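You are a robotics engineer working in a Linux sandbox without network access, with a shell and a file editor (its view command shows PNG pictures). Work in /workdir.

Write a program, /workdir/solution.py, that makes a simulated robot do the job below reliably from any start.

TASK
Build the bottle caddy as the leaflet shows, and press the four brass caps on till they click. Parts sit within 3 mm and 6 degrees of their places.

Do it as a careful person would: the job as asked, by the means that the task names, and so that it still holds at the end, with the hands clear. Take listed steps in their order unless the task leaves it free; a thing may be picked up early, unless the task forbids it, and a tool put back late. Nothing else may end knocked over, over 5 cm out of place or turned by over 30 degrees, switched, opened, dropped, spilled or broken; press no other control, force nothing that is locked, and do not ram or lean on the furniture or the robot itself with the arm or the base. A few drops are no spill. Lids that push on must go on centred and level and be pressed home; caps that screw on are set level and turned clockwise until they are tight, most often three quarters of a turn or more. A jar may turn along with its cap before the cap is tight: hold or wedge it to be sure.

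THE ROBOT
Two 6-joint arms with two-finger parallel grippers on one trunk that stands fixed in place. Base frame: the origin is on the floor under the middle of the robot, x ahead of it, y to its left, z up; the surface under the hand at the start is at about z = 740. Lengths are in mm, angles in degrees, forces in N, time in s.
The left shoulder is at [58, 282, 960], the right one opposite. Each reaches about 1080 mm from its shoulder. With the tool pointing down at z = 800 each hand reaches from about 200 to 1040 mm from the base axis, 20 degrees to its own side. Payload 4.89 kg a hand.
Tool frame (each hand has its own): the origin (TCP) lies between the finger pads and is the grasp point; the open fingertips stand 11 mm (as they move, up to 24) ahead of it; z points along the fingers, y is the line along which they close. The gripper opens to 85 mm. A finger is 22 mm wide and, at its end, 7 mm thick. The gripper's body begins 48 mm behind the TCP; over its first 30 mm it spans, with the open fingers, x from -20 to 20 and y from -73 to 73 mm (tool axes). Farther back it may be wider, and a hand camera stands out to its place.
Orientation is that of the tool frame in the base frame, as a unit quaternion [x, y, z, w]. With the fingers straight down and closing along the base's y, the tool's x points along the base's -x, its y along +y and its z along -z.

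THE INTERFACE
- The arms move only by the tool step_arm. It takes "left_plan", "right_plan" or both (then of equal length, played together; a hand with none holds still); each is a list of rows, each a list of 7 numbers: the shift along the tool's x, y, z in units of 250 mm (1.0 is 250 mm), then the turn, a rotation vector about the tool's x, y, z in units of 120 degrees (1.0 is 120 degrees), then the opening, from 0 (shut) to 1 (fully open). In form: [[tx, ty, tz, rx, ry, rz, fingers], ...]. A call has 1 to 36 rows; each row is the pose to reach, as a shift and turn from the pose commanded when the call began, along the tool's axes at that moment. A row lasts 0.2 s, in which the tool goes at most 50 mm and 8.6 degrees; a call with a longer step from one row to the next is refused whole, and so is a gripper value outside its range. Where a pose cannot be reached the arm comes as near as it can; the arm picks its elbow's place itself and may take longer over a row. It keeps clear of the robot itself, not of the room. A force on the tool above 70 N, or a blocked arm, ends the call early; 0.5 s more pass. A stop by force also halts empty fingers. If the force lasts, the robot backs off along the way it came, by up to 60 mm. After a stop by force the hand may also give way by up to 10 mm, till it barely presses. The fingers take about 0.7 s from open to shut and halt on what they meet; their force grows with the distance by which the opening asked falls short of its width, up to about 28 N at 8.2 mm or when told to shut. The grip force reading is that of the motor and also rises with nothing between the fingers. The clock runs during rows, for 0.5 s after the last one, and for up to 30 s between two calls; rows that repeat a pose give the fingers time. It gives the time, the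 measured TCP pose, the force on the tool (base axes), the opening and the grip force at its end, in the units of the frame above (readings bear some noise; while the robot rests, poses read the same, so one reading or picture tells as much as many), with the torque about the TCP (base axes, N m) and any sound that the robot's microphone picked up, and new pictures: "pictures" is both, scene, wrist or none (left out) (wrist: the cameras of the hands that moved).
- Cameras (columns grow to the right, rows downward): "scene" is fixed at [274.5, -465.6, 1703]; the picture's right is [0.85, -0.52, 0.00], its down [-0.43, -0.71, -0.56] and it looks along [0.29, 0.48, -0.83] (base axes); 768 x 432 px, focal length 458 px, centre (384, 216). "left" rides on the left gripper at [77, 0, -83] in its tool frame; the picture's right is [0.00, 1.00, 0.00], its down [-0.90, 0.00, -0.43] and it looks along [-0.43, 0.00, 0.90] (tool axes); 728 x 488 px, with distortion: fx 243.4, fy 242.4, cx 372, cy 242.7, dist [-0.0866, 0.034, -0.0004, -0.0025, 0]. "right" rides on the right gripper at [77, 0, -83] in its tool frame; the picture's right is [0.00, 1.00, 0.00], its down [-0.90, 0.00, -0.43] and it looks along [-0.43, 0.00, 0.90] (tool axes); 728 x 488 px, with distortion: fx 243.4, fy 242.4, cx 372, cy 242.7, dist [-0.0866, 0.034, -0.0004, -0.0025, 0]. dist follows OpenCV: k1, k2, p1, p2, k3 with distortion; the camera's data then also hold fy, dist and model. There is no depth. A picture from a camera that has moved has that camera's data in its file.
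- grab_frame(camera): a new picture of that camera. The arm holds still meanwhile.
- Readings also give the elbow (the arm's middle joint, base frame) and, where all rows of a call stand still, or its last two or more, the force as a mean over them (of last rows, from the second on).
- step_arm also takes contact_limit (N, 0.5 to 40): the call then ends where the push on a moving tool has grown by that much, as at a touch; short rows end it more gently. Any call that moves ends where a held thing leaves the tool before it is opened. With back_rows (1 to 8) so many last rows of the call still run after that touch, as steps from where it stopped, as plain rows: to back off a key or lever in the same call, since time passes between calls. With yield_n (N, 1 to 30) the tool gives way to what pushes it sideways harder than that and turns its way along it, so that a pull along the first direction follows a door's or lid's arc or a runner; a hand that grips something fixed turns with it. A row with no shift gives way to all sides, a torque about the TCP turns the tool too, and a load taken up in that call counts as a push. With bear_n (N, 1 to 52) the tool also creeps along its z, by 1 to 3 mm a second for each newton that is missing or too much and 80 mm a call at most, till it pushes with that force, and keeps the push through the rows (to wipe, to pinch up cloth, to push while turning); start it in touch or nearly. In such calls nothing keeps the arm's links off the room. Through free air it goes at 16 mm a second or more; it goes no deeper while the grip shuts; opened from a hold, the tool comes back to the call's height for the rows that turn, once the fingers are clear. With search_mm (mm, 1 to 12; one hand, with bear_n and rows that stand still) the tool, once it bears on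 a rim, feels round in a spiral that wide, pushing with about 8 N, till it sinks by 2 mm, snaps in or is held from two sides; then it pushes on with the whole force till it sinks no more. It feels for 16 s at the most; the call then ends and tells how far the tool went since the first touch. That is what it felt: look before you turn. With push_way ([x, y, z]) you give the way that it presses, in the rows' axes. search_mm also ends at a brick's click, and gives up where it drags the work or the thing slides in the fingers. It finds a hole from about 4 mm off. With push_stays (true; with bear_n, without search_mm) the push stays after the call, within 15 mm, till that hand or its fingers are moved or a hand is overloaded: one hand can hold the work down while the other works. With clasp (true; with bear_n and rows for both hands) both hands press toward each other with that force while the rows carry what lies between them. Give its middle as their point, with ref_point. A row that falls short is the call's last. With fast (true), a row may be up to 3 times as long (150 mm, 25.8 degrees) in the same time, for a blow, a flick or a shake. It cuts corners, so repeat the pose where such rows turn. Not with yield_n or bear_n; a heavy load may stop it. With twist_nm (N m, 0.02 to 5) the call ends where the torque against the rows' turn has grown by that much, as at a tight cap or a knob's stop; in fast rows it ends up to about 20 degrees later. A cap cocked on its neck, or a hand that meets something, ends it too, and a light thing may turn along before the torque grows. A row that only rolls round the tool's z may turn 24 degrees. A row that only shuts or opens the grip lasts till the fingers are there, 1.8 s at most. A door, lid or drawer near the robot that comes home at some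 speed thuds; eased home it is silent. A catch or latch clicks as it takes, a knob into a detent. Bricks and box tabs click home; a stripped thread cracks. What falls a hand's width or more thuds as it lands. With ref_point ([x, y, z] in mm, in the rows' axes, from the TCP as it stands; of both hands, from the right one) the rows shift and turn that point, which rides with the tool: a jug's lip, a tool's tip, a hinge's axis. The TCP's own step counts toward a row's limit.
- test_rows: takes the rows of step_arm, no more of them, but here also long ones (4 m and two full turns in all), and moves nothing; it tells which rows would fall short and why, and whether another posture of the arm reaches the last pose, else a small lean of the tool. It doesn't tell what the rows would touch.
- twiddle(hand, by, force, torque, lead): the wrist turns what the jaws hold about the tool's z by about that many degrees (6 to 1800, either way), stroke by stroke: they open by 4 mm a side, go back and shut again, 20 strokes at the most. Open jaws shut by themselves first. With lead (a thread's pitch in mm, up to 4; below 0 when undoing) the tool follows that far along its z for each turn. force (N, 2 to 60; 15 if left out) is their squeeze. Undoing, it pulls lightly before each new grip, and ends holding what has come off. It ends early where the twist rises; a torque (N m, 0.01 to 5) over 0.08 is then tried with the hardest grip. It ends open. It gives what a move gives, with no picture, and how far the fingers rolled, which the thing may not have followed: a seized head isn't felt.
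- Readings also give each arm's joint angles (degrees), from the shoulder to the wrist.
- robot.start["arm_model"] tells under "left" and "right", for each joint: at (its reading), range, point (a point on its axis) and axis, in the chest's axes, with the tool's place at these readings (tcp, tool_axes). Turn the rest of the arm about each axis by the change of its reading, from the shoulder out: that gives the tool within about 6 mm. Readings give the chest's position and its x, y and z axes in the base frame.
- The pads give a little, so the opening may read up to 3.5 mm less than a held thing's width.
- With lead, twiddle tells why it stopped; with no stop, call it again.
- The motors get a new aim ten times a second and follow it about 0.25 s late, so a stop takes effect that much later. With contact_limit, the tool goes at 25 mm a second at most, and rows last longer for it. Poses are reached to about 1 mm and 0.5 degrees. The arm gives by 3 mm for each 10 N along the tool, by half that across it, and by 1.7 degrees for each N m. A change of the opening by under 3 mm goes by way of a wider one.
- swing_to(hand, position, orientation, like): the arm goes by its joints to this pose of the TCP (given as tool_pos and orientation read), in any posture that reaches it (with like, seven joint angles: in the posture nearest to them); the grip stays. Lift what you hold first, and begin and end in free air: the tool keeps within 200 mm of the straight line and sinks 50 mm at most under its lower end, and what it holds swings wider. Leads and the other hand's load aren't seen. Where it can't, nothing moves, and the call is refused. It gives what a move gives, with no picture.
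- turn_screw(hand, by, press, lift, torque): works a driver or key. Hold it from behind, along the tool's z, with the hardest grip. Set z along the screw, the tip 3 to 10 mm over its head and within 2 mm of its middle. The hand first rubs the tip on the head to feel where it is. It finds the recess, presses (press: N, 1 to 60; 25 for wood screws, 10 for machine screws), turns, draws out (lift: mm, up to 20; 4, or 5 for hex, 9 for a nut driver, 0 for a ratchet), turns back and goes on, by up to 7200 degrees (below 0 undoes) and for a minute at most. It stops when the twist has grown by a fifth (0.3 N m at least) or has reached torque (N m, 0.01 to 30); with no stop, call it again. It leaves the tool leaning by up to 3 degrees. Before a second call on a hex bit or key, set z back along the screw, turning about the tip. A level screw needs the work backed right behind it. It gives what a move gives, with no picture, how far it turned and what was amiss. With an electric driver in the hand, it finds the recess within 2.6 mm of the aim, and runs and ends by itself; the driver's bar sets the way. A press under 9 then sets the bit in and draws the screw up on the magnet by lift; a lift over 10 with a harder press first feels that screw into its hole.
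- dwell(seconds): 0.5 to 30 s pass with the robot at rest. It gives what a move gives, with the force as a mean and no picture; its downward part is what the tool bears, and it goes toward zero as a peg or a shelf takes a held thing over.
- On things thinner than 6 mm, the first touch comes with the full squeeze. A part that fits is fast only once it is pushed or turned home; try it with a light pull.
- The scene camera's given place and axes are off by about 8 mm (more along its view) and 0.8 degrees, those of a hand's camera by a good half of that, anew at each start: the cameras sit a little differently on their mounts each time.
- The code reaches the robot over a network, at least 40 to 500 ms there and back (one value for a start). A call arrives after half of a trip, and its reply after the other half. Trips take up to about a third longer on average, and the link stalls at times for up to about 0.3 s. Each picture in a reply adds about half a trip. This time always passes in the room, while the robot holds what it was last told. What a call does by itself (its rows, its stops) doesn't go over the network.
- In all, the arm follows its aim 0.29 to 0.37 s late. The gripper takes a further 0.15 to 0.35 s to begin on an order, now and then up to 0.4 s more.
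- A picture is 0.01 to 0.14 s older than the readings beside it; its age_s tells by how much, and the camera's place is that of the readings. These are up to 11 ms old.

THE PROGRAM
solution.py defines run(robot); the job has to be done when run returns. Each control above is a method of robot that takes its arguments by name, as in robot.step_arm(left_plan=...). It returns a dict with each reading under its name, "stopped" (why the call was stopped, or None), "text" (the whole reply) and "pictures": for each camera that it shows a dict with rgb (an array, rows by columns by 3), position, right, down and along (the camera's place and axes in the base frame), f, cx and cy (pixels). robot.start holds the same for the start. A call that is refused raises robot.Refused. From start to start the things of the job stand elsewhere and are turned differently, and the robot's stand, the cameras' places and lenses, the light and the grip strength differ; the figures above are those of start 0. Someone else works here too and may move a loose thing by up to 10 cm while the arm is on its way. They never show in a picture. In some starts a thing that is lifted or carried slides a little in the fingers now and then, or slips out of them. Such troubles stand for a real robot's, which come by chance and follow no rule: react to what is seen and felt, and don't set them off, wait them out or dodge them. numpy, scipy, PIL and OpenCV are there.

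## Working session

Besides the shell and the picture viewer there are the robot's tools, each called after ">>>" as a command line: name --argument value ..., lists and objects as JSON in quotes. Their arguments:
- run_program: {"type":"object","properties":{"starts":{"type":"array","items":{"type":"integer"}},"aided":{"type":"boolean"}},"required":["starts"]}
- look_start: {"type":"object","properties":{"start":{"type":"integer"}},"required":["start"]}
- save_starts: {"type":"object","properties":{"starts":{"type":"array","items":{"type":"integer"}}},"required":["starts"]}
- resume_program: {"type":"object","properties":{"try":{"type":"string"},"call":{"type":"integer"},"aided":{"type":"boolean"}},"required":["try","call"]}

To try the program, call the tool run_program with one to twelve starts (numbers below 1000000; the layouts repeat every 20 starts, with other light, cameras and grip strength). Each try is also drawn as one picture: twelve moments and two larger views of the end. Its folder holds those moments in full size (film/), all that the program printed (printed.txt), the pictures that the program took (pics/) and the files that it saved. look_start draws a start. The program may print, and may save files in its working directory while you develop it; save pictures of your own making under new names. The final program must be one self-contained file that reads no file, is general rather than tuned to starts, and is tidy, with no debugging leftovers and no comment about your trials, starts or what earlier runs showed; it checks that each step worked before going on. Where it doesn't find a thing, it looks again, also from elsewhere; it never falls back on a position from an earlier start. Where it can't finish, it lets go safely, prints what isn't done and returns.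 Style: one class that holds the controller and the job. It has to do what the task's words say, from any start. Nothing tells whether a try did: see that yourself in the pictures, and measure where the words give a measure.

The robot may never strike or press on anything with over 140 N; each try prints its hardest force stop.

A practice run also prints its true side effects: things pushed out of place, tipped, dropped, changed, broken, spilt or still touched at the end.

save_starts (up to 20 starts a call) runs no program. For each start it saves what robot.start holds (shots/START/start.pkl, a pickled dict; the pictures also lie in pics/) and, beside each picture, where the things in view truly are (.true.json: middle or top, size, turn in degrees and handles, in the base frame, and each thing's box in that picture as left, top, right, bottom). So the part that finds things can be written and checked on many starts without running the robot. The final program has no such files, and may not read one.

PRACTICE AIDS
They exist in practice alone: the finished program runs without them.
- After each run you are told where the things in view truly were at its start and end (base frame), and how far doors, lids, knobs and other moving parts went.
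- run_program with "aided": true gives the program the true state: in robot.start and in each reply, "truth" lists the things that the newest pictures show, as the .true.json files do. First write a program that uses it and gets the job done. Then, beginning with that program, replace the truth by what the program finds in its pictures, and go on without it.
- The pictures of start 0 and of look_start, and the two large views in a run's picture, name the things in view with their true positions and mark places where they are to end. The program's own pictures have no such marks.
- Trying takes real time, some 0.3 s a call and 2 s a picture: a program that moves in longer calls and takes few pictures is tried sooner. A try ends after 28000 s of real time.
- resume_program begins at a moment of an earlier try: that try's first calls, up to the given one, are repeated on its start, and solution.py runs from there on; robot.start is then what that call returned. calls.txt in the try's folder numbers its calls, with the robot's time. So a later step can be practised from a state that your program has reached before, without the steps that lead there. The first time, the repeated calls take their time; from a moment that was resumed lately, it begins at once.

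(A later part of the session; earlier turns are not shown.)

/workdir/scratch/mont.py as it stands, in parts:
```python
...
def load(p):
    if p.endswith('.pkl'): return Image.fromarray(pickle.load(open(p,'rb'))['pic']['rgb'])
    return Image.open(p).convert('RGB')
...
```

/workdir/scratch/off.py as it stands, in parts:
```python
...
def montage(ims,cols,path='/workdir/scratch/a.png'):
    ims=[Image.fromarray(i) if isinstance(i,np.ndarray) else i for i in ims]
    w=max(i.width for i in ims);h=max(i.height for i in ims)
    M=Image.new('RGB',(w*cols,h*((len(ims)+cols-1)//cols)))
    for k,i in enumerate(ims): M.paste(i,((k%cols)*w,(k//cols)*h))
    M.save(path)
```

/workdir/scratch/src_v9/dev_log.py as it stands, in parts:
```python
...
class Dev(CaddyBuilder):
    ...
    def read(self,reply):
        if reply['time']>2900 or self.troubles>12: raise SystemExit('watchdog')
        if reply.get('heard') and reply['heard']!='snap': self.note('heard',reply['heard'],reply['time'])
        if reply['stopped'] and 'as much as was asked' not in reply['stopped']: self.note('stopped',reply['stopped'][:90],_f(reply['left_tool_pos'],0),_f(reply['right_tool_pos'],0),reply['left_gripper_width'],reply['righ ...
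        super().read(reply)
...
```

>>> run_program --starts '[141,143,145,147,150,152,154,157,142,149,153,158]'

```text
start 141: the program ran to its end; ended at 1925 s after 812 calls; force stops 0; side effects: none; picture: runs/019_start141/film.png
truly, at the start (base frame, mm): caddy base middle [644.0, -30.0, 750.0], turned -4.0 degrees; corner post middle [520.0, -200.0, 811.0], turned 90.0 degrees; corner post middle [580.0, -200.0, 811.0], turned 90.0 degrees; corner post middle [640.0, -200.0, 811.0], turned 90.0 degrees; corner post middle [700.0, -200.0, 811.0], turned 90.0 degrees; slotted divider middle [610.0, 195.0, 789.0], turned 0.0 degrees; short side middle [610.0, 269.0, 794.0], turned 0.0 degrees; long side middle [610.0, 343.0, 794.0], turned 0.0 degrees; slotted divider middle [610.0, 232.0, 789.0], turned 0.0 degrees; short side middle [610.0, 306.0, 794.0], turned 0.0 degrees; long side middle [610.0, 380.0, 794.0], turned 0.0 degrees; handle board middle [610.0, 417.0, 850.0], turned 0.0 degrees; long rail middle [578.0, -386.0, 748.0], turned 2.0 degrees; short rail middle [612.0, -257.0, 748.0], turned -1.0 degrees; long rail middle [710.0, -457.0, 748.0], turned -1.0 degrees; short rail middle [646.0, -321.0, 748.0], turned -170.0 degrees
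truly, at the end (base frame, mm): caddy base middle [644.0, -30.0, 750.0], turned -4.0 degrees; corner post middle [522.0, -101.0, 811.0], turned -5.0 degrees; corner post middle [766.0, 41.0, 811.0], turned 175.0 degrees; corner post middle [755.0, -118.0, 811.0], turned 87.0 degrees; corner post middle [533.0, 58.0, 811.0], turned -94.0 degrees; slotted divider middle [682.0, -32.0, 792.0], turned -94.0 degrees; short side middle [761.0, -38.0, 804.0], turned -94.0 degrees; long side middle [650.0, 50.0, 804.0], turned -4.0 degrees; slotted divider middle [606.0, -27.0, 792.0], turned 86.0 degrees; short side middle [527.0, -21.0, 804.0], turned -94.0 degrees; long side middle [639.0, -110.0, 804.0], turned -4.0 degrees; handle board middle [644.0, -29.0, 860.0], turned -4.0 degrees; long rail middle [638.0, -110.0, 858.0], turned -4.0 degrees; short rail middle [528.0, -22.0, 858.0], turned 86.0 degrees; long rail middle [650.0, 50.0, 858.0], turned -4.0 degrees; short rail middle [760.0, -39.0, 858.0], turned -94.0 degrees
Trouble: the divider slipped out of the fingers.
Trouble: the long rail is not where it was.
The caddy is built and all four caps clicked.

start 143: the program ran to its end; ended at 1197 s after 655 calls; force stops 0; side effects: none; picture: runs/019_start143/film.png
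truly, at the start (base frame, mm): caddy base middle [608.0, 12.0, 750.0], turned -136.0 degrees; corner post middle [470.0, -200.0, 811.0], turned 90.0 degrees; corner post middle [530.0, -200.0, 811.0], turned 90.0 degrees; corner post middle [590.0, -200.0, 811.0], turned 90.0 degrees; corner post middle [650.0, -200.0, 811.0], turned 90.0 degrees; slotted divider middle [560.0, 195.0, 789.0], turned 0.0 degrees; short side middle [560.0, 269.0, 794.0], turned 0.0 degrees; long side middle [560.0, 343.0, 794.0], turned 0.0 degrees; slotted divider middle [560.0, 232.0, 789.0], turned 0.0 degrees; short side middle [560.0, 306.0, 794.0], turned 0.0 degrees; long side middle [560.0, 380.0, 794.0], turned 0.0 degrees; handle board middle [560.0, 417.0, 850.0], turned 0.0 degrees; long rail middle [583.0, -387.0, 748.0], turned 2.0 degrees; short rail middle [619.0, -257.0, 748.0], turned -180.0 degrees; long rail middle [583.0, -474.0, 748.0], turned -167.0 degrees; short rail middle [633.0, -316.0, 748.0], turned -9.0 degrees
truly, at the end (base frame, mm): caddy base middle [608.0, 12.0, 750.0], turned -136.0 degrees; corner post middle [467.0, -11.0, 811.0], turned -47.0 degrees; corner post middle [578.0, -127.0, 811.0], turned 44.0 degrees; corner post middle [748.0, 34.0, 811.0], turned 133.0 degrees; corner post middle [637.0, 150.0, 811.0], turned -136.0 degrees; slotted divider middle [635.0, 38.0, 792.0], turned -46.0 degrees; short side middle [693.0, 93.0, 804.0], turned -46.0 degrees; long side middle [663.0, -46.0, 804.0], turned 44.0 degrees; slotted divider middle [580.0, -14.0, 792.0], turned -46.0 degrees; short side middle [523.0, -69.0, 804.0], turned -46.0 degrees; long side middle [552.0, 70.0, 804.0], turned 44.0 degrees; handle board middle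 [607.0, 12.0, 860.0], turned 43.0 degrees; long rail middle [663.0, -47.0, 858.0], turned 44.0 degrees; short rail middle [522.0, -69.0, 858.0], turned 134.0 degrees; long rail middle [552.0, 70.0, 858.0], turned -137.0 degrees; short rail middle [693.0, 92.0, 858.0], turned -46.0 degrees
The caddy is built and all four caps clicked.

start 145: the program ran to its end; ended at 1352 s after 715 calls; force stops 0; side effects: none; picture: runs/019_start145/film.png
truly, at the start (base frame, mm): caddy base middle [602.0, 48.0, 750.0], turned -74.0 degrees; corner post middle [420.0, -150.0, 811.0], turned 90.0 degrees; corner post middle [480.0, -150.0, 811.0], turned 90.0 degrees; corner post middle [540.0, -150.0, 811.0], turned 90.0 degrees; corner post middle [600.0, -150.0, 811.0], turned 90.0 degrees; slotted divider middle [510.0, 245.0, 789.0], turned 0.0 degrees; short side middle [510.0, 319.0, 794.0], turned 0.0 degrees; long side middle [510.0, 393.0, 794.0], turned 0.0 degrees; slotted divider middle [510.0, 282.0, 789.0], turned 0.0 degrees; short side middle [510.0, 356.0, 794.0], turned 0.0 degrees; long side middle [510.0, 430.0, 794.0], turned 0.0 degrees; handle board middle [510.0, 467.0, 850.0], turned 0.0 degrees; long rail middle [596.0, -317.0, 748.0], turned -179.0 degrees; short rail middle [448.0, -475.0, 748.0], turned 27.0 degrees; long rail middle [534.0, -382.0, 748.0], turned 0.0 degrees; short rail middle [431.0, -235.0, 748.0], turned -7.0 degrees
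truly, at the end (base frame, mm): caddy base middle [602.0, 48.0, 750.0], turned -75.0 degrees; corner post middle [494.0, 139.0, 811.0], turned -75.0 degrees; corner post middle [556.0, -87.0, 811.0], turned 15.0 degrees; corner post middle [711.0, -44.0, 811.0], turned 105.0 degrees; corner post middle [648.0, 181.0, 811.0], turned -164.0 degrees; slotted divider middle [592.0, 84.0, 792.0], turned 15.0 degrees; short side middle [571.0, 161.0, 804.0], turned 15.0 degrees; long side middle [680.0, 68.0, 804.0], turned -75.0 degrees; slotted divider middle [613.0, 11.0, 792.0], turned 15.0 degrees; short side middle [634.0, -66.0, 804.0], turned 15.0 degrees; long side middle [525.0, 27.0, 804.0], turned 106.0 degrees; handle board middle [603.0, 48.0, 860.0], turned -75.0 degrees; long rail middle [680.0, 69.0, 858.0], turned -75.0 degrees; short rail middle [633.0, -65.0, 858.0], turned 15.0 degrees; long rail middle [525.0, 26.0, 858.0], turned 105.0 degrees; short rail middle [571.0, 160.0, 858.0], turned 15.0 degrees
The caddy is built and all four caps clicked.

start 147: the program ran to its end; ended at 1343 s after 677 calls; force stops 0; side effects: none; picture: runs/019_start147/film.png
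truly, at the start (base frame, mm): caddy base middle [604.0, 6.0, 750.0], turned -79.0 degrees; corner post middle [520.0, -200.0, 811.0], turned 90.0 degrees; corner post middle [580.0, -200.0, 811.0], turned 90.0 degrees; corner post middle [640.0, -200.0, 811.0], turned 90.0 degrees; corner post middle [700.0, -200.0, 811.0], turned 90.0 degrees; slotted divider middle [610.0, 195.0, 789.0], turned 0.0 degrees; short side middle [610.0, 269.0, 794.0], turned 0.0 degrees; long side middle [610.0, 343.0, 794.0], turned 0.0 degrees; slotted divider middle [610.0, 232.0, 789.0], turned 0.0 degrees; short side middle [610.0, 306.0, 794.0], turned 0.0 degrees; long side middle [610.0, 380.0, 794.0], turned 0.0 degrees; handle board middle [610.0, 417.0, 850.0], turned 0.0 degrees; long rail middle [619.0, -402.0, 748.0], turned 2.0 degrees; short rail middle [630.0, -256.0, 748.0], turned 1.0 degrees; long rail middle [573.0, -478.0, 748.0], turned 9.0 degrees; short rail middle [719.0, -317.0, 748.0], turned 174.0 degrees
truly, at the end (base frame, mm): caddy base middle [605.0, 6.0, 750.0], turned -80.0 degrees; corner post middle [547.0, -123.0, 811.0], turned 11.0 degrees; corner post middle [662.0, 136.0, 811.0], turned -170.0 degrees; corner post middle [705.0, -95.0, 811.0], turned 100.0 degrees; corner post middle [505.0, 107.0, 811.0], turned -79.0 degrees; slotted divider middle [598.0, 44.0, 792.0], turned 10.0 degrees; short side middle [584.0, 122.0, 804.0], turned 10.0 degrees; long side middle [683.0, 20.0, 804.0], turned -80.0 degrees; slotted divider middle [611.0, -31.0, 792.0], turned 10.0 degrees; short side middle [626.0, -109.0, 804.0], turned 10.0 degrees; long side middle [525.0, -7.0, 804.0], turned -80.0 degrees; handle board middle [605.0,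 7.0, 860.0], turned -80.0 degrees; long rail middle [684.0, 21.0, 858.0], turned 101.0 degrees; short rail middle [626.0, -109.0, 858.0], turned 10.0 degrees; long rail middle [525.0, -8.0, 858.0], turned 100.0 degrees; short rail middle [583.0, 122.0, 858.0], turned -170.0 degrees
Trouble: the post slipped out of the fingers.
The caddy is built and all four caps clicked.

start 150: the program ran to its end; ended at 1525 s after 729 calls; force stops 0; side effects: none; picture: runs/019_start150/film.png
truly, at the start (base frame, mm): caddy base middle [653.0, 89.0, 750.0], turned 86.0 degrees; corner post middle [470.0, -100.0, 811.0], turned 90.0 degrees; corner post middle [530.0, -100.0, 811.0], turned 90.0 degrees; corner post middle [590.0, -100.0, 811.0], turned 90.0 degrees; corner post middle [650.0, -100.0, 811.0], turned 90.0 degrees; slotted divider middle [560.0, 295.0, 789.0], turned 0.0 degrees; short side middle [560.0, 369.0, 794.0], turned 0.0 degrees; long side middle [560.0, 443.0, 794.0], turned 0.0 degrees; slotted divider middle [560.0, 332.0, 789.0], turned 0.0 degrees; short side middle [560.0, 406.0, 794.0], turned 0.0 degrees; long side middle [560.0, 480.0, 794.0], turned 0.0 degrees; handle board middle [560.0, 517.0, 850.0], turned 0.0 degrees; long rail middle [607.0, -278.0, 748.0], turned -3.0 degrees; short rail middle [645.0, -160.0, 748.0], turned 11.0 degrees; long rail middle [625.0, -401.0, 748.0], turned -179.0 degrees; short rail middle [418.0, -76.0, 748.0], turned 91.0 degrees
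truly, at the end (base frame, mm): caddy base middle [653.0, 89.0, 750.0], turned 86.0 degrees; corner post middle [581.0, 212.0, 812.0], turned -94.0 degrees; corner post middle [724.0, -34.0, 811.0], turned 86.0 degrees; corner post middle [565.0, -23.0, 811.0], turned -4.0 degrees; slotted divider middle [655.0, 126.0, 792.0], turned -4.0 degrees; short side middle [661.0, 206.0, 804.0], turned -4.0 degrees; long side middle [733.0, 83.0, 804.0], turned -94.0 degrees; slotted divider middle [650.0, 50.0, 792.0], turned -4.0 degrees; short side middle [645.0, -29.0, 804.0], turned -4.0 degrees; long side middle [573.0, 94.0, 804.0], turned -94.0 degrees; handle board middle [652.0, 88.0, 860.0], turned -94.0 degrees; long rail middle [733.0, 83.0, 858.0], turned 86.0 degrees; short rail middle [645.0, -28.0, 858.0], turned -4.0 degrees; long rail middle [573.0, 94.0, 858.0], turned -94.0 degrees; short rail middle [661.0, 205.0, 858.0], turned 176.0 degrees; post cap middle [724.0, -34.0, 876.0], turned 20.0 degrees
Trouble: the cap slipped out of the fingers.
The caddy is built and all four caps clicked.

start 152: the program ran to its end; ended at 1247 s after 668 calls; force stops 0; side effects: none; picture: runs/019_start152/film.png
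truly, at the start (base frame, mm): caddy base middle [560.0, 208.0, 750.0], turned -4.0 degrees; corner post middle [520.0, -50.0, 811.0], turned 90.0 degrees; corner post middle [580.0, -50.0, 811.0], turned 90.0 degrees; corner post middle [640.0, -50.0, 811.0], turned 90.0 degrees; corner post middle [700.0, -50.0, 811.0], turned 90.0 degrees; slotted divider middle [610.0, 345.0, 789.0], turned 0.0 degrees; short side middle [610.0, 419.0, 794.0], turned 0.0 degrees; long side middle [610.0, 493.0, 794.0], turned 0.0 degrees; slotted divider middle [610.0, 382.0, 789.0], turned 0.0 degrees; short side middle [610.0, 456.0, 794.0], turned 0.0 degrees; long side middle [610.0, 530.0, 794.0], turned 0.0 degrees; handle board middle [610.0, 567.0, 850.0], turned 0.0 degrees; long rail middle [606.0, -219.0, 748.0], turned 0.0 degrees; short rail middle [752.0, 12.0, 748.0], turned 82.0 degrees; long rail middle [602.0, -278.0, 748.0], turned -3.0 degrees; short rail middle [672.0, -396.0, 748.0], turned 161.0 degrees
truly, at the end (base frame, mm): caddy base middle [560.0, 210.0, 750.0], turned -4.0 degrees; corner post middle [449.0, 299.0, 811.0], turned -94.0 degrees; corner post middle [682.0, 282.0, 811.0], turned 176.0 degrees; corner post middle [671.0, 122.0, 811.0], turned 86.0 degrees; corner post middle [437.0, 139.0, 811.0], turned -4.0 degrees; slotted divider middle [597.0, 207.0, 792.0], turned -94.0 degrees; short side middle [677.0, 201.0, 804.0], turned -94.0 degrees; long side middle [566.0, 291.0, 804.0], turned -4.0 degrees; slotted divider middle [522.0, 213.0, 792.0], turned -94.0 degrees; short side middle [443.0, 220.0, 804.0], turned -94.0 degrees; long side middle [554.0, 130.0, 804.0], turned -4.0 degrees; handle board middle [559.0, 210.0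, 860.0], turned -4.0 degrees; long rail middle [565.0, 290.0, 858.0], turned -4.0 degrees; short rail middle [443.0, 219.0, 858.0], turned -94.0 degrees; long rail middle [554.0, 130.0, 858.0], turned -4.0 degrees; short rail middle [676.0, 202.0, 858.0], turned -94.0 degrees
The caddy is built and all four caps clicked.

start 154: the program ran to its end; ended at 1107 s after 538 calls; force stops 0; side effects: none; picture: runs/019_start154/film.png
truly, at the start (base frame, mm): caddy base middle [560.0, 53.0, 750.0], turned 176.0 degrees; corner post middle [470.0, -200.0, 811.0], turned 90.0 degrees; corner post middle [530.0, -200.0, 811.0], turned 90.0 degrees; corner post middle [590.0, -200.0, 811.0], turned 90.0 degrees; corner post middle [650.0, -200.0, 811.0], turned 90.0 degrees; slotted divider middle [560.0, 195.0, 789.0], turned 0.0 degrees; short side middle [560.0, 269.0, 794.0], turned 0.0 degrees; long side middle [560.0, 343.0, 794.0], turned 0.0 degrees; slotted divider middle [560.0, 232.0, 789.0], turned 0.0 degrees; short side middle [560.0, 306.0, 794.0], turned 0.0 degrees; long side middle [560.0, 380.0, 794.0], turned 0.0 degrees; handle board middle [560.0, 417.0, 850.0], turned 0.0 degrees; long rail middle [588.0, -381.0, 748.0], turned -1.0 degrees; short rail middle [405.0, -399.0, 748.0], turned 82.0 degrees; long rail middle [713.0, -468.0, 748.0], turned -14.0 degrees; short rail middle [601.0, -317.0, 748.0], turned -14.0 degrees
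truly, at the end (base frame, mm): caddy base middle [560.0, 52.0, 750.0], turned 176.0 degrees; corner post middle [437.0, -20.0, 811.0], turned -4.0 degrees; corner post middle [682.0, 123.0, 811.0], turned 176.0 degrees; corner post middle [671.0, -37.0, 811.0], turned 87.0 degrees; slotted divider middle [598.0, 49.0, 792.0], turned -94.0 degrees; short side middle [676.0, 43.0, 804.0], turned -94.0 degrees; slotted divider middle [522.0, 55.0, 792.0], turned -94.0 degrees; short side middle [442.0, 59.0, 804.0], turned -94.0 degrees; long side middle [553.0, -29.0, 804.0], turned -4.0 degrees; handle board middle [560.0, 52.0, 860.0], turned -4.0 degrees; long rail middle [585.0, -334.0, 752.0], turned -16.0 degrees; short rail middle [405.0, -399.0, 748.0], turned 82.0 degrees; long rail middle [566.0, 132.0, 858.0], turned -4.0 degrees; short rail middle [602.0, -314.0, 748.0], turned -14.0 degrees; post cap middle [399.0, -129.0, 749.0], turned 109.0 degrees; post cap middle [621.0, -159.0, 749.0], turned 157.0 degrees
Trouble: the long rail slipped out of the fingers.
Trouble: no hand can pick up the fallen long rail.
Trouble: no hand can pick up the fallen long rail.
Trouble: no hand can pick up the fallen long rail.
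Trouble: no hand can pick up the fallen long rail.
Trouble: no hand can pick up the fallen long rail.
Not done, still to be fitted: long rail, short rail, short rail, cap, cap, cap, cap

start 157: the program ran to its end; ended at 2960 s after 1296 calls; force stops 0; side effects: none; picture: runs/019_start157/film.png
truly, at the start (base frame, mm): caddy base middle [618.0, 58.0, 750.0], turned 8.0 degrees; corner post middle [470.0, -150.0, 811.0], turned 90.0 degrees; corner post middle [530.0, -150.0, 811.0], turned 90.0 degrees; corner post middle [590.0, -150.0, 811.0], turned 90.0 degrees; corner post middle [650.0, -150.0, 811.0], turned 90.0 degrees; slotted divider middle [560.0, 245.0, 789.0], turned 0.0 degrees; short side middle [560.0, 319.0, 794.0], turned 0.0 degrees; long side middle [560.0, 393.0, 794.0], turned 0.0 degrees; slotted divider middle [560.0, 282.0, 789.0], turned 0.0 degrees; short side middle [560.0, 356.0, 794.0], turned 0.0 degrees; long side middle [560.0, 430.0, 794.0], turned 0.0 degrees; handle board middle [560.0, 467.0, 850.0], turned 0.0 degrees; long rail middle [581.0, -477.0, 748.0], turned -152.0 degrees; short rail middle [762.0, -267.0, 748.0], turned -151.0 degrees; long rail middle [622.0, -370.0, 748.0], turned -1.0 degrees; short rail middle [505.0, -257.0, 748.0], turned 2.0 degrees
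truly, at the end (base frame, mm): caddy base middle [618.0, 58.0, 750.0], turned 8.0 degrees; corner post middle [513.0, -38.0, 811.0], turned 8.0 degrees; corner post middle [745.0, -6.0, 811.0], turned 98.0 degrees; corner post middle [722.0, 153.0, 811.0], turned -172.0 degrees; corner post middle [490.0, 121.0, 811.0], turned -82.0 degrees; slotted divider middle [655.0, 63.0, 792.0], turned -82.0 degrees; short side middle [734.0, 74.0, 804.0], turned -82.0 degrees; long side middle [606.0, 137.0, 804.0], turned 8.0 degrees; slotted divider middle [580.0, 52.0, 792.0], turned -82.0 degrees; short side middle [501.0, 42.0, 804.0], turned -82.0 degrees; long side middle [629.0, -22.0, 804.0], turned 8.0 degrees; handle board middle [617.0, 58.0, 860.0], turned 8.0 degrees; long rail middle [629.0, -22.0, 858.0], turned -172.0 degrees; short rail middle [502.0, 42.0, 858.0], turned -82.0 degrees; long rail middle [606.0, 137.0, 858.0], turned 8.0 degrees; short rail middle [734.0, 73.0, 858.0], turned 98.0 degrees
Trouble: the cap slipped out of the fingers.
Trouble: the fingers did not get hold of the cap.
Trouble: the parts do not stay where they are put.
The caddy is built and all four caps clicked.

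start 142: the program ran to its end; ended at 1722 s after 732 calls; force stops 0; side effects: none; picture: runs/019_start142/film.png
truly, at the start (base frame, mm): caddy base middle [516.0, 94.0, 750.0], turned 84.0 degrees; corner post middle [470.0, -100.0, 811.0], turned 90.0 degrees; corner post middle [530.0, -100.0, 811.0], turned 90.0 degrees; corner post middle [590.0, -100.0, 811.0], turned 90.0 degrees; corner post middle [650.0, -100.0, 811.0], turned 90.0 degrees; slotted divider middle [560.0, 295.0, 789.0], turned 0.0 degrees; short side middle [560.0, 369.0, 794.0], turned 0.0 degrees; long side middle [560.0, 443.0, 794.0], turned 0.0 degrees; slotted divider middle [560.0, 332.0, 789.0], turned 0.0 degrees; short side middle [560.0, 406.0, 794.0], turned 0.0 degrees; long side middle [560.0, 480.0, 794.0], turned 0.0 degrees; handle board middle [560.0, 517.0, 850.0], turned 0.0 degrees; long rail middle [555.0, -288.0, 748.0], turned 1.0 degrees; short rail middle [492.0, -160.0, 748.0], turned 1.0 degrees; long rail middle [691.0, -345.0, 748.0], turned 179.0 degrees; short rail middle [602.0, -222.0, 748.0], turned -7.0 degrees
truly, at the end (base frame, mm): caddy base middle [516.0, 94.0, 750.0], turned 84.0 degrees; corner post middle [448.0, 218.0, 811.0], turned -95.0 degrees; corner post middle [607.0, 202.0, 811.0], turned 174.0 degrees; corner post middle [585.0, -31.0, 811.0], turned 84.0 degrees; corner post middle [425.0, -16.0, 811.0], turned -6.0 degrees; slotted divider middle [519.0, 131.0, 792.0], turned -5.0 degrees; short side middle [528.0, 210.0, 804.0], turned -6.0 degrees; long side middle [596.0, 85.0, 804.0], turned -96.0 degrees; slotted divider middle [512.0, 56.0, 792.0], turned -5.0 degrees; short side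 middle [504.0, -24.0, 804.0], turned -6.0 degrees; long side middle [436.0, 100.0, 804.0], turned -96.0 degrees; handle board middle [516.0, 94.0, 860.0], turned -95.0 degrees; long rail middle [436.0, 101.0, 858.0], turned 84.0 degrees; short rail middle [505.0, -23.0, 858.0], turned -6.0 degrees; long rail middle [596.0, 85.0, 858.0], turned -96.0 degrees; short rail middle [528.0, 210.0, 858.0], turned -6.0 degrees
Trouble: the short rail is not where it was.
The caddy is built and all four caps clicked.

start 149: the program ran to its end; ended at 1257 s after 641 calls; force stops 0; side effects: none; picture: runs/019_start149/film.png
truly, at the start (base frame, mm): caddy base middle [601.0, -6.0, 750.0], turned -90.0 degrees; corner post middle [470.0, -200.0, 811.0], turned 90.0 degrees; corner post middle [530.0, -200.0, 811.0], turned 90.0 degrees; corner post middle [590.0, -200.0, 811.0], turned 90.0 degrees; corner post middle [650.0, -200.0, 811.0], turned 90.0 degrees; slotted divider middle [560.0, 195.0, 789.0], turned 0.0 degrees; short side middle [560.0, 269.0, 794.0], turned 0.0 degrees; long side middle [560.0, 343.0, 794.0], turned 0.0 degrees; slotted divider middle [560.0, 232.0, 789.0], turned 0.0 degrees; short side middle [560.0, 306.0, 794.0], turned 0.0 degrees; long side middle [560.0, 380.0, 794.0], turned 0.0 degrees; handle board middle [560.0, 417.0, 850.0], turned 0.0 degrees; long rail middle [740.0, -204.0, 748.0], turned 92.0 degrees; short rail middle [600.0, -247.0, 748.0], turned 1.0 degrees; long rail middle [720.0, -456.0, 748.0], turned 167.0 degrees; short rail middle [615.0, -309.0, 748.0], turned 2.0 degrees
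truly, at the end (base frame, mm): caddy base middle [601.0, -6.0, 750.0], turned -90.0 degrees; corner post middle [522.0, -124.0, 811.0], turned 0.0 degrees; corner post middle [681.0, -124.0, 811.0], turned 90.0 degrees; corner post middle [681.0, 110.0, 811.0], turned 180.0 degrees; corner post middle [521.0, 111.0, 812.0], turned -90.0 degrees; slotted divider middle [601.0, 32.0, 792.0], turned 0.0 degrees; short side middle [601.0, 111.0, 804.0], turned 0.0 degrees; long side middle [681.0, -7.0, 804.0], turned -90.0 degrees; slotted divider middle [602.0, -44.0, 792.0], turned 0.0 degrees; short side middle [602.0, -124.0, 804.0], turned 0.0 degrees; long side middle [522.0, -6.0, 804.0], turned -90.0 degrees; handle board middle [602.0, -6.0, 860.0], turned -89.0 degrees; long rail middle [521.0, -7.0, 858.0], turned -90.0 degrees; short rail middle [602.0, -124.0, 858.0], turned 0.0 degrees; long rail middle [681.0, -7.0, 858.0], turned -90.0 degrees; short rail middle [601.0, 111.0, 858.0], turned 0.0 degrees
The caddy is built and all four caps clicked.

start 153: the program ran to its end; ended at 1316 s after 716 calls; force stops 0; side effects: none; picture: runs/019_start153/film.png
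truly, at the start (base frame, mm): caddy base middle [662.0, 155.0, 750.0], turned -88.0 degrees; corner post middle [570.0, -50.0, 811.0], turned 90.0 degrees; corner post middle [630.0, -50.0, 811.0], turned 90.0 degrees; corner post middle [690.0, -50.0, 811.0], turned 90.0 degrees; corner post middle [750.0, -50.0, 811.0], turned 90.0 degrees; slotted divider middle [660.0, 345.0, 789.0], turned 0.0 degrees; short side middle [660.0, 419.0, 794.0], turned 0.0 degrees; long side middle [660.0, 493.0, 794.0], turned 0.0 degrees; slotted divider middle [660.0, 382.0, 789.0], turned 0.0 degrees; short side middle [660.0, 456.0, 794.0], turned 0.0 degrees; long side middle [660.0, 530.0, 794.0], turned 0.0 degrees; handle board middle [660.0, 567.0, 850.0], turned 0.0 degrees; long rail middle [772.0, -198.0, 748.0], turned -178.0 degrees; short rail middle [811.0, -19.0, 748.0], turned 78.0 degrees; long rail middle [665.0, -264.0, 748.0], turned -5.0 degrees; short rail middle [577.0, -400.0, 748.0], turned 18.0 degrees
truly, at the end (base frame, mm): caddy base middle [662.0, 157.0, 750.0], turned -87.0 degrees; corner post middle [736.0, 278.0, 811.0], turned -177.0 degrees; corner post middle [577.0, 270.0, 812.0], turned -87.0 degrees; corner post middle [747.0, 43.0, 811.0], turned 93.0 degrees; corner post middle [588.0, 36.0, 812.0], turned 2.0 degrees; slotted divider middle [660.0, 194.0, 792.0], turned 3.0 degrees; short side middle [657.0, 274.0, 804.0], turned 3.0 degrees; long side middle [742.0, 159.0, 804.0], turned -87.0 degrees; slotted divider middle [664.0, 118.0, 792.0], turned 3.0 degrees; short side middle [668.0, 39.0, 804.0], turned 2.0 degrees; long side middle [582.0, 152.0, 804.0], turned -87.0 degrees; handle board middle [661.0, 156.0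, 860.0], turned -87.0 degrees; long rail middle [582.0, 153.0, 858.0], turned -87.0 degrees; short rail middle [657.0, 274.0, 858.0], turned -177.0 degrees; long rail middle [742.0, 160.0, 858.0], turned -87.0 degrees; short rail middle [667.0, 39.0, 858.0], turned 2.0 degrees
The caddy is built and all four caps clicked.

start 158: the program ran to its end; ended at 1276 s after 667 calls; force stops 0; side effects: none; picture: runs/019_start158/film.png
truly, at the start (base frame, mm): caddy base middle [571.0, 40.0, 750.0], turned 18.0 degrees; corner post middle [420.0, -150.0, 811.0], turned 90.0 degrees; corner post middle [480.0, -150.0, 811.0], turned 90.0 degrees; corner post middle [540.0, -150.0, 811.0], turned 90.0 degrees; corner post middle [600.0, -150.0, 811.0], turned 90.0 degrees; slotted divider middle [510.0, 245.0, 789.0], turned 0.0 degrees; short side middle [510.0, 319.0, 794.0], turned 0.0 degrees; long side middle [510.0, 393.0, 794.0], turned 0.0 degrees; slotted divider middle [510.0, 282.0, 789.0], turned 0.0 degrees; short side middle [510.0, 356.0, 794.0], turned 0.0 degrees; long side middle [510.0, 430.0, 794.0], turned 0.0 degrees; handle board middle [510.0, 467.0, 850.0], turned 0.0 degrees; long rail middle [509.0, -314.0, 748.0], turned -2.0 degrees; short rail middle [326.0, -178.0, 748.0], turned -81.0 degrees; long rail middle [614.0, -380.0, 748.0], turned 5.0 degrees; short rail middle [544.0, -267.0, 748.0], turned 0.0 degrees
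truly, at the end (base frame, mm): caddy base middle [570.0, 40.0, 750.0], turned 18.0 degrees; corner post middle [435.0, 80.0, 811.0], turned -72.0 degrees; corner post middle [483.0, -73.0, 811.0], turned 18.0 degrees; corner post middle [706.0, -1.0, 811.0], turned 108.0 degrees; slotted divider middle [607.0, 51.0, 792.0], turned -72.0 degrees; short side middle [682.0, 75.0, 804.0], turned -72.0 degrees; long side middle [546.0, 116.0, 804.0], turned 18.0 degrees; slotted divider middle [534.0, 28.0, 792.0], turned -72.0 degrees; short side middle [459.0, 3.0, 804.0], turned -73.0 degrees; long side middle [595.0, -37.0, 804.0], turned 18.0 degrees; handle board middle [571.0, 38.0, 860.0], turned 18.0 degrees; long rail middle [595.0, -37.0, 858.0], turned -162.0 degrees; short rail middle [459.0, 3.0, 858.0], turned -72.0 degrees; long rail middle [546.0, 116.0, 858.0], turned 18.0 degrees; short rail middle [682.0, 75.0, 858.0], turned 108.0 degrees; post cap middle [658.0, 152.0, 876.0], turned -115.0 degrees
The caddy is built and all four caps clicked.
```

```bash
cd /workdir && ls runs/019_start154 runs/019_start154/film && ls runs/019_start154/pics | tail -12 && tail -30 runs/019_start154/calls.txt | cut -c1-120 | tr '\n' ';'
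```

```text
runs/019_start154:
calls.txt
film
film.png
pics
printed.txt
solution.py

runs/019_start154/film:
00_0s.png
01_25s.png
02_88s.png
03_116s.png
04_206s.png
05_261s.png
06_364s.png
07_452s.png
08_624s.png
09_772s.png
10_1034s.png
11_1107s.png
575_left.json
575_left.png
577_left.json
577_left.png
580_right.json
580_right.png
582_right.json
582_right.png
584_right.json
584_right.png
586_right.json
586_right.png
509 983.5 s grab_frame;510 989.0 s step_arm;511 994.0 s step_arm;512 996.6 s step_arm;513 996.6 s grab_frame;514 999.2 s step_arm;515 999.3 s grab_frame;516 1001.9 s step_arm;517 1002.0 s grab_frame;518 1006.8 s step_arm;519 1006.9 s grab_frame;520 1033.9 s step_arm;521 1040.3 s step_arm;522 1040.3 s grab_frame;523 1042.9 s step_arm;524 1043.0 s grab_frame;525 1045.7 s step_arm;526 1045.7 s grab_frame;527 1050.5 s step_arm;528 1050.6 s grab_frame;529 1057.8 s step_arm;530 1062.8 s step_arm;531 1062.8 s grab_frame;532 1065.5 s step_arm;533 1065.5 s grab_frame;534 1068.2 s step_arm;535 1068.2 s grab_frame;536 1073.1 s step_arm;537 1073.1 s grab_frame;538 1106.7 s step_arm;
```

View /workdir/runs/019_start154/film.png

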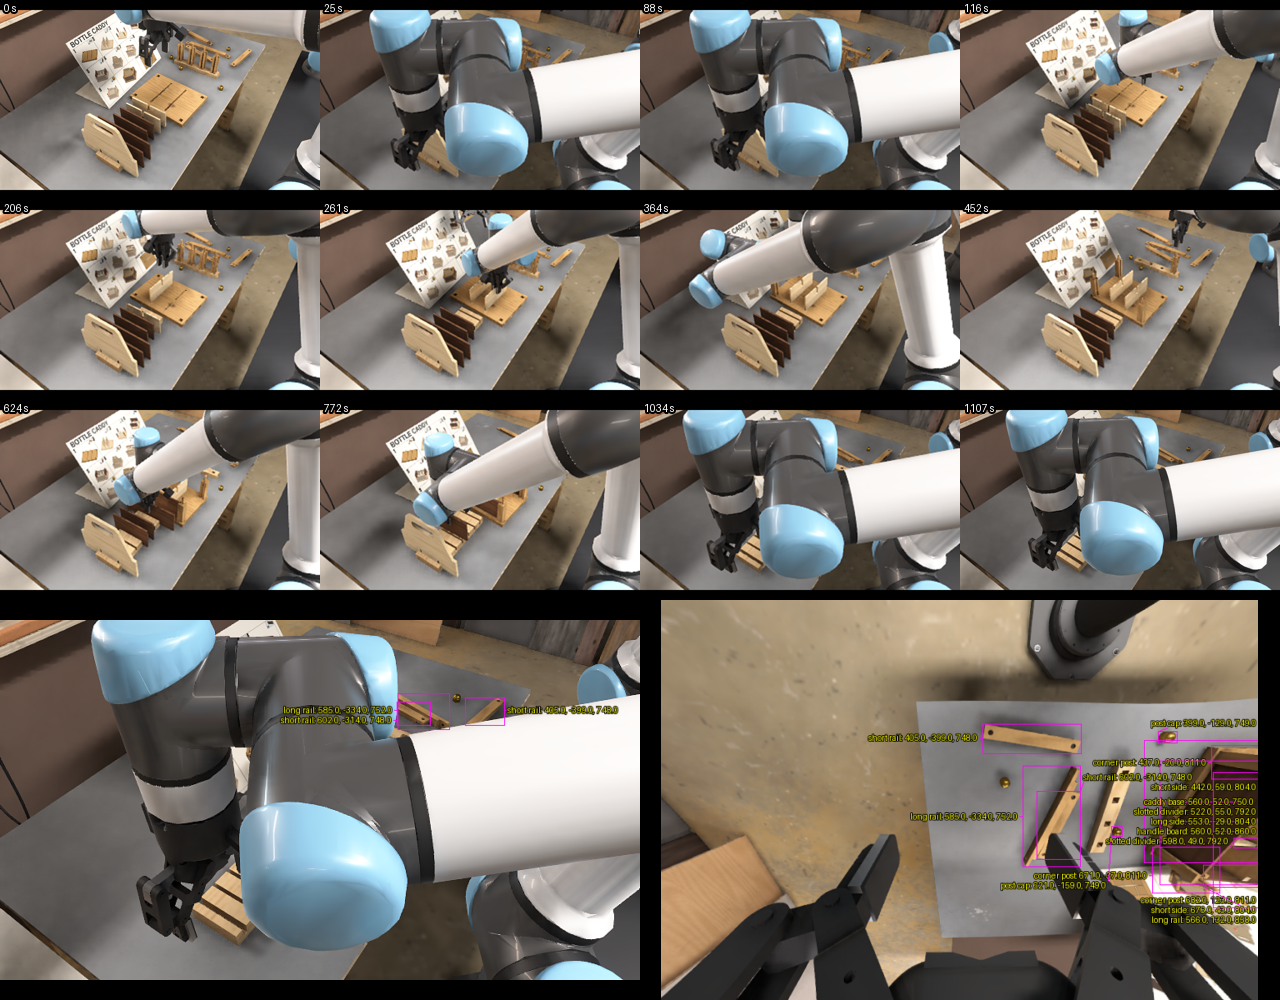

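```bash
cd /workdir/scratch && export OMP_NUM_THREADS=1 && python - <<'E'
from off import *
fs=sorted(glob.glob('/workdir/runs/019_start154/pics/*.png'),key=lambda f:int(f.split('/')[-1].split('_')[0]))[-4:]
print(fs, open(fs[-1][:-3]+'json').read()[:600])
montage([Image.open(f).convert('RGB').crop((130,40,600,340)).resize((705,450)) for f in fs],2)
E
sed -n 1,213p ../src/b3_stray.py | grep -n "def \|\"\"\"" | cut -c1-170
```

```text
['/workdir/runs/019_start154/pics/580_right.png', '/workdir/runs/019_start154/pics/582_right.png', '/workdir/runs/019_start154/pics/584_right.png', '/workdir/runs/019_start154/pics/586_right.png'] {"position": [585.3, -311.3, 939.3], "right": [1.0, 0.0027, 0.0061], "down": [0.0012, -0.9746, 0.2241], "along": [0.0066, -0.2241, -0.9745], "f": 243.4, "cx": 372.0, "cy": 242.7, "fy": 242.4, "dist": [-0.0866, 0.034, -0.0004, -0.0025, 0], "model": "radial", "age_s": 0.045}
5:def rays(view, pixels):
6:    """Unit vectors from a camera through pixels."""
12:def strange_lines(view, known):
13:    """The straight outlines of wood in a picture that are not edges of the known things."""
34:def crossings(first, second):
35:    """The stretches in the room that a line of one picture and a line of another may both show."""
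36:    def cast(a, b):
51:def strange_edges(views, known):
52:    """Edges in the room that several views agree on and that lie off the known things; the surest first."""
70:def frame_on(start, end):
71:    """A pose at one point, with its x toward another."""
76:def matches(form, edges, votes, known, count):
77:    """Poses of a shape that account for much of some edges in the room, the best first."""
90:    def merits(backs, blur):
121:def look_alikes(form):
122:    """The turns that lay the main body of a shape onto itself, or nearly so."""
128:def laid_flat(form, matrix):
129:    """A pose, turned about the middle of the shape until the axis nearest to the vertical is upright."""
136:def set_down(form, matrix, within):
137:    """A pose, set on the table if it nearly is."""
142:def rested(kind, matrix):
143:    """A fitted pose, made level and set on the table where it nearly is so, and the right way up if that is all the same."""
153:def close_fit(views, form, guess, spread, others):
154:    """A fit to the clearest views that loses support if they show little of the shape."""
160:def best_fit(views, form, guesses, others):
161:    """The best of the fits from some guesses, with all freedom to turn. One that hovers or sinks into things loses support."""
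169:def stray_wood(views, form, known):
170:    """Fits of a wooden part that may lie anyhow."""
178:def brass_spots(view):
179:    """Rays to the small brassy patches of a picture, and how much each stands out."""
188:def brass_places(views, known):
189:    """Points at which several views show something small and brassy, off the known things; the surest first."""
205:def stray_caps(views, form, known):
206:    """Fits of a cap that may stand upright or upside down, or lie on its side."""
```

View /workdir/scratch/a.png

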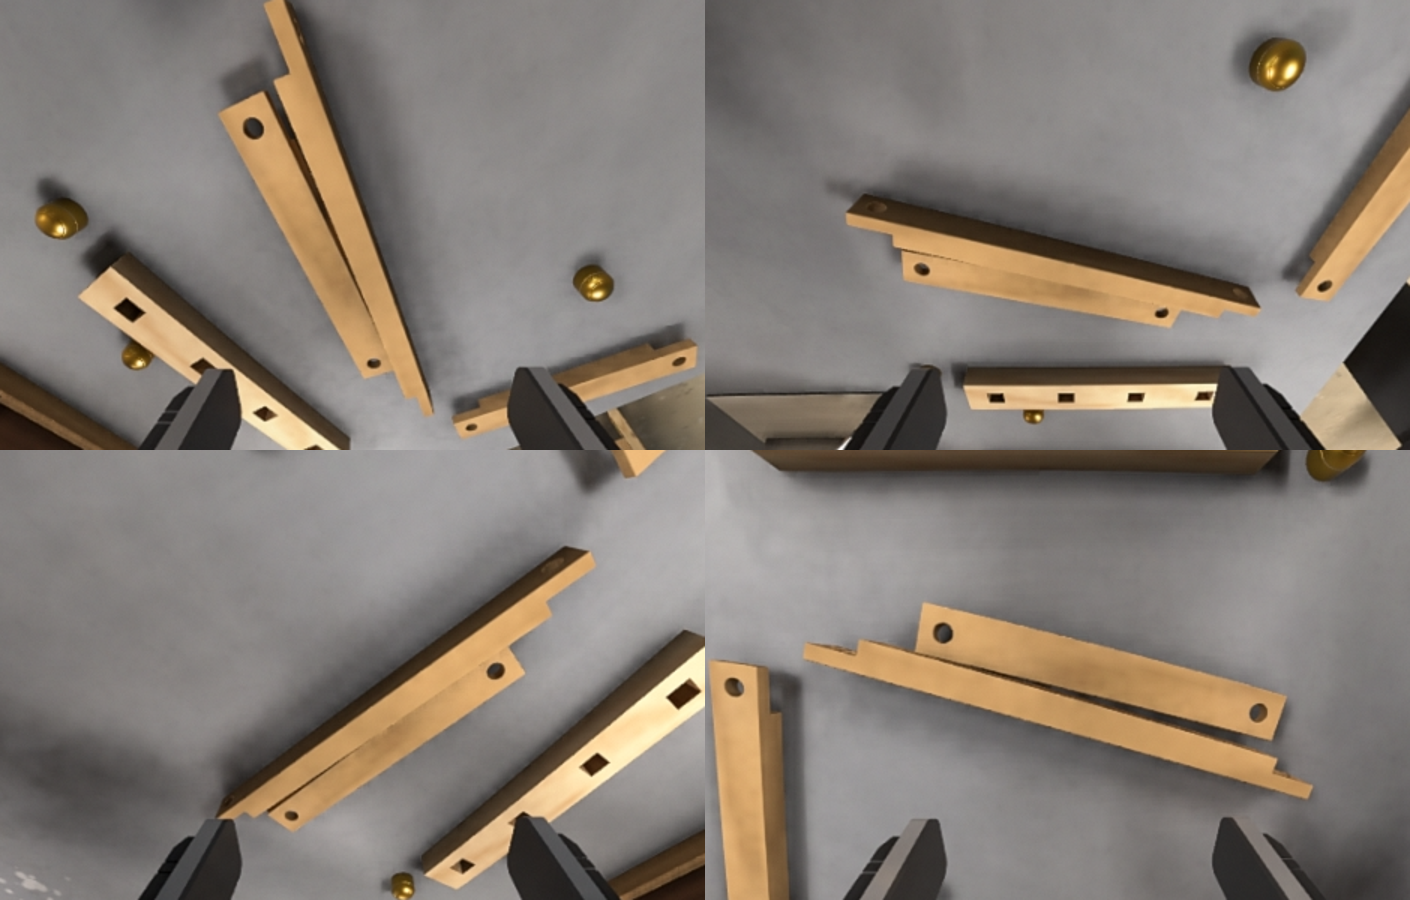

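```bash
cd /workdir && sed -n 120,213p src/b3_stray.py; awk '$2>1100' runs/019_start157/calls.txt | grep -v "step_arm\|grab_frame" | head; python - <<'E'
L=[l.split() for l in open('/workdir/runs/019_start157/calls.txt') if l.split()[0].isdigit()]
s=''
for a,b in zip(L,L[1:]):
    if float(b[1])>900 and float(b[1])-float(a[1])>14: s+=f'{b[0]}@{b[1]} '
print(s); print(L[-1]); print(open('/workdir/runs/019_start157/calls.txt').readline())
E
ls runs/019_start157/film; ls runs/019_start157/pics/*.png | wc -l
```

```text
def look_alikes(form):
    """The turns that lay the main body of a shape onto itself, or nearly so."""
    corners, middle = form.solids[0].corners, pose(form.middle)
    turns = [middle @ nudge(np.r_[0, 0, 0, turn]) @ inverse(middle) for turn in Rotation.create_group("O").as_rotvec(degrees=True)]
    return [turn for turn in turns if cKDTree(corners).query(placed(turn, corners))[0].max() < 6]


def laid_flat(form, matrix):
    """A pose, turned about the middle of the shape until the axis nearest to the vertical is upright."""
    axis = matrix[:3, np.abs(matrix[2, :3]).argmax()]
    turn = Rotation.align_vectors([0, 0, np.sign(axis[2])], axis)[0].as_rotvec(degrees=True)
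    middle = pose(placed(matrix, form.middle))
    return middle @ nudge(np.r_[0, 0, 0, turn]) @ inverse(middle) @ matrix


def set_down(form, matrix, within):
    """A pose, set on the table if it nearly is."""
    height = placed(matrix, form.corners)[:, 2].min() - TABLE
    return raised(matrix, -height) if abs(height) < within else matrix


def rested(kind, matrix):
    """A fitted pose, made level and set on the table where it nearly is so, and the right way up if that is all the same."""
    form = SHAPES[kind]
    flat = laid_flat(form, matrix)
    if np.abs(placed(flat, form.corners) - placed(matrix, form.corners)).max() < (4 if kind == "cap" else 1.5):
        matrix = flat
    if "side" in kind and tilt_of(matrix) > 90:
        matrix = matrix @ UPSIDE_DOWN
    return set_down(form, matrix, 3)


def close_fit(views, form, guess, spread, others):
    """A fit to the clearest views that loses support if they show little of the shape."""
    found = fit(clearest(views, placed(guess, form.skin), others, 5), form, guess, spread, others, guess @ pose(form.middle))
    found.support *= min(1, found.count / len(form.points))
    return found


def best_fit(views, form, guesses, others):
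    """The best of the fits from some guesses, with all freedom to turn. One that hovers or sinks into things loses support."""
    radii = np.array([np.linalg.norm(np.cross(form.corners - form.middle, axis), axis=1).max() for axis in np.eye(3)])
    fits = [close_fit(views, form, guess, np.r_[2, 2, 2, 150 / radii], others) for guess in guesses]
    for found in fits:
        found.support *= np.clip(1.03 - 0.012 * abs(clearance(placed(found.pose, form.skin), others)), 0.75, 1)
    return surest(fits)


def stray_wood(views, form, known):
    """Fits of a wooden part that may lie anyhow."""
    guesses = matches(form, *strange_edges(views, known), known, 10)
    fits = [best_fit(views, form, [guess, laid_flat(form, guess)], known.solids) for guess in guesses]
    fits = sorted(fits, key=lambda found: -found.support)[:2]
    starts = [found.pose for found in fits] + [laid_flat(form, found.pose) for found in fits[:1]]
    return [best_fit(views, form, [set_down(form, start @ turn, 8) for turn in look_alikes(form)], known.solids) for start in starts]


def brass_spots(view):
    """Rays to the small brassy patches of a picture, and how much each stands out."""
    rgb = view.rgb.astype(np.float32)
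    tint = (rgb[..., 1] - rgb[..., 2]) / (rgb.sum(2) + 30)
    spots = cv2.GaussianBlur(tint, (0, 0), 4) - cv2.GaussianBlur(tint, (0, 0), 11)
    rows, columns = np.nonzero(spots == cv2.dilate(spots, np.ones((15, 15))))
    best = np.argsort(-spots[rows, columns])[:25]
    return SimpleNamespace(eye=view.camera[:3, 3], sights=rays(view, np.c_[columns, rows][best]), strengths=spots[rows, columns][best])


def brass_places(views, known):
    """Points at which several views show something small and brassy, off the known things; the surest first."""
    spots, points, places = [brass_spots(view) for view in views], [], []
    for a, b in combinations(spots, 2):
        across = np.cross(np.cross(a.sights[:, None], b.sights), b.sights)
        reach = (across @ (b.eye - a.eye)) / ((across * a.sights[:, None]).sum(2) + 1e-9)
        points.append((a.eye + reach[..., None] * a.sights[:, None])[reach > 50])
    points = np.concatenate(points)
    points = points[(points[:, 2] > TABLE + 2) & (points[:, 2] < TABLE + 160)]
    misses = [np.linalg.norm(np.cross((points - each.eye)[:, None], each.sights), axis=2) for each in spots]
    votes = sum((np.exp(-0.5 * (miss / 3.5) ** 2) * each.strengths).max(1) for miss, each in zip(misses, spots))
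    for point in points[np.argsort(-votes)[:300]]:
        if all(length(point - other) > 15 for other in places) and 3 < clearance(point[None], known.solids) < 22:
            places.append(point)
    return places


def stray_caps(views, form, known):
    """Fits of a cap that may stand upright or upside down, or lie on its side."""
    fits = []
    for place in brass_places(views, known)[:3]:
        turns = [pose(), pose(pitch=180)] + [pose(yaw=yaw, pitch=90) for yaw in range(0, 360, 45)]
        guesses = [min((raised(pose(place) @ turn @ pose((0, 0, -9)), height) for height in range(-12, 6)),
                       key=lambda guess: abs(clearance(placed(guess, form.corners), known.solids))) for turn in turns]
        fits.append(best_fit(views, form, guesses, known.solids))
    return fits
690@1491.7 749@1639.1 808@1790.6 866@1930.5 925@2075.8 984@2223.0 1043@2363.5 1102@2511.0 1219@2807.4 
['1296', '2960.1', 's', 'step_arm']
1 2.7 s step_arm

00_0s.png
01_78s.png
02_178s.png
03_284s.png
04_442s.png
05_680s.png
06_1034s.png
07_1273s.png
08_1574s.png
09_1941s.png
10_2515s.png
11_2960s.png
389
```

```bash
cd /workdir/scratch && export OMP_NUM_THREADS=1 && cat > u12.py <<'E'
from off import *
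def picks(run):
    L=[l.split() for l in open(f'/workdir/runs/{run}/calls.txt') if l.split()[0].isdigit()]
    G=[(int(l[0]),float(l[1])) for l in L if l[3]=='grab_frame']
    fs=sorted(glob.glob(f'/workdir/runs/{run}/pics/*.png'),key=lambda f:int(f.split('/')[-1].split('_')[0]))
    fs=[f for f in fs if 'scene' not in f]; fs=fs[len(fs)-len(G):]
    return [(c,t,f) for (c,t),f in zip(G,fs)]
if __name__=='__main__':
    P=picks('019_start157')
    for c,t,f in P:
        if 1480<t<1800:
            j=json.load(open(f[:-3]+'json')); print(c,t,f.split('/')[-1],np.round(j['position']),np.round(j['along'],1))
E
python u12.py | head -48
```

```text
693 1495.4 750_right.png [ 529. -170.  968.] [ 0.1 -0.  -1. ]
695 1497.7 752_right.png [ 535. -194.  919.] [ 0.1 -0.  -1. ]
703 1518.9 760_right.png [323.  38. 812.] [ 0.8 -0.5 -0.3]
704 1519.2 761_left.png [444. 271. 995.] [-0.  -0.9 -0.5]
714 1539.4 771_left.png [ 576.   73. 1070.] [-0.5 -0.3 -0.8]
716 1542.4 773_left.png [ 436.  194. 1071.] [-0.  -0.7 -0.7]
718 1545.5 775_left.png [ 295.   74. 1071.] [ 0.5 -0.3 -0.8]
720 1550.8 777_left.png [ 435.  -65. 1071.] [-0.   0.2 -1. ]
724 1562.3 781_right.png [ 576. -124. 1068.] [-0.5  0.3 -0.8]
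726 1565.4 783_right.png [ 435. -245. 1067.] [-0.   0.7 -0.7]
728 1568.5 785_right.png [ 295. -125. 1067.] [ 0.5  0.3 -0.8]
730 1573.7 788_right.png [ 436.   14. 1070.] [-0.  -0.2 -1. ]
733 1588.6 791_left.png [ 528.   36. 1040.] [-0.4 -0.3 -0.9]
735 1591.8 793_left.png [441. 113. 990.] [-0.  -0.6 -0.8]
737 1595.0 795_left.png [351.  37. 990.] [ 0.4 -0.3 -0.9]
739 1600.3 797_left.png [ 440.  -50. 1041.] [-0.   0.2 -1. ]
742 1609.6 800_right.png [529. -91. 989.] [-0.4  0.3 -0.9]
744 1612.7 802_right.png [ 441. -166.  988.] [-0.   0.6 -0.8]
746 1615.6 804_right.png [352. -90. 938.] [ 0.5  0.3 -0.8]
748 1620.9 806_right.png [ 440.   -1. 1039.] [-0.  -0.2 -1. ]
752 1645.4 810_left.png [337.  45. 928.] [ 0.5 -0.4 -0.8]
754 1647.4 812_left.png [348.  37. 874.] [ 0.5 -0.4 -0.8]
762 1663.7 821_left.png [354.  23. 875.] [ 0.6 -0.3 -0.8]
763 1664.0 822_right.png [ 545. -313.  891.] [-0.3  0.9 -0.3]
774 1690.2 833_left.png [ 577.   73. 1069.] [-0.5 -0.3 -0.8]
776 1693.2 835_left.png [ 436.  194. 1070.] [-0.  -0.7 -0.7]
778 1696.3 837_left.png [ 296.   73. 1071.] [ 0.5 -0.3 -0.8]
780 1701.5 839_left.png [ 437.  -65. 1070.] [-0.   0.2 -1. ]
783 1711.0 842_right.png [ 575. -126. 1069.] [-0.5  0.3 -0.8]
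785 1714.0 844_right.png [ 435. -246. 1068.] [ 0.   0.7 -0.7]
787 1717.1 846_right.png [ 295. -125. 1068.] [ 0.5  0.3 -0.8]
789 1722.4 848_right.png [ 435.   13. 1068.] [ 0.  -0.2 -1. ]
792 1739.7 851_left.png [ 528.   37. 1039.] [-0.4 -0.3 -0.9]
794 1743.0 853_left.png [440. 112. 990.] [-0.  -0.6 -0.8]
796 1746.1 856_left.png [352.  36. 990.] [ 0.4 -0.3 -0.9]
798 1751.4 858_left.png [ 440.  -51. 1040.] [-0.   0.2 -1. ]
801 1760.8 861_right.png [529. -91. 986.] [-0.4  0.3 -0.9]
803 1763.8 863_right.png [ 439. -167.  988.] [-0.   0.6 -0.8]
805 1766.7 865_right.png [350. -90. 938.] [ 0.5  0.3 -0.8]
807 1772.0 867_right.png [ 440.   -3. 1037.] [-0.  -0.2 -1. ]
810 1792.9 870_right.png [330.  34. 924.] [ 0.6 -0.3 -0.8]
812 1794.9 872_right.png [342.  27. 873.] [ 0.6 -0.3 -0.8]
```

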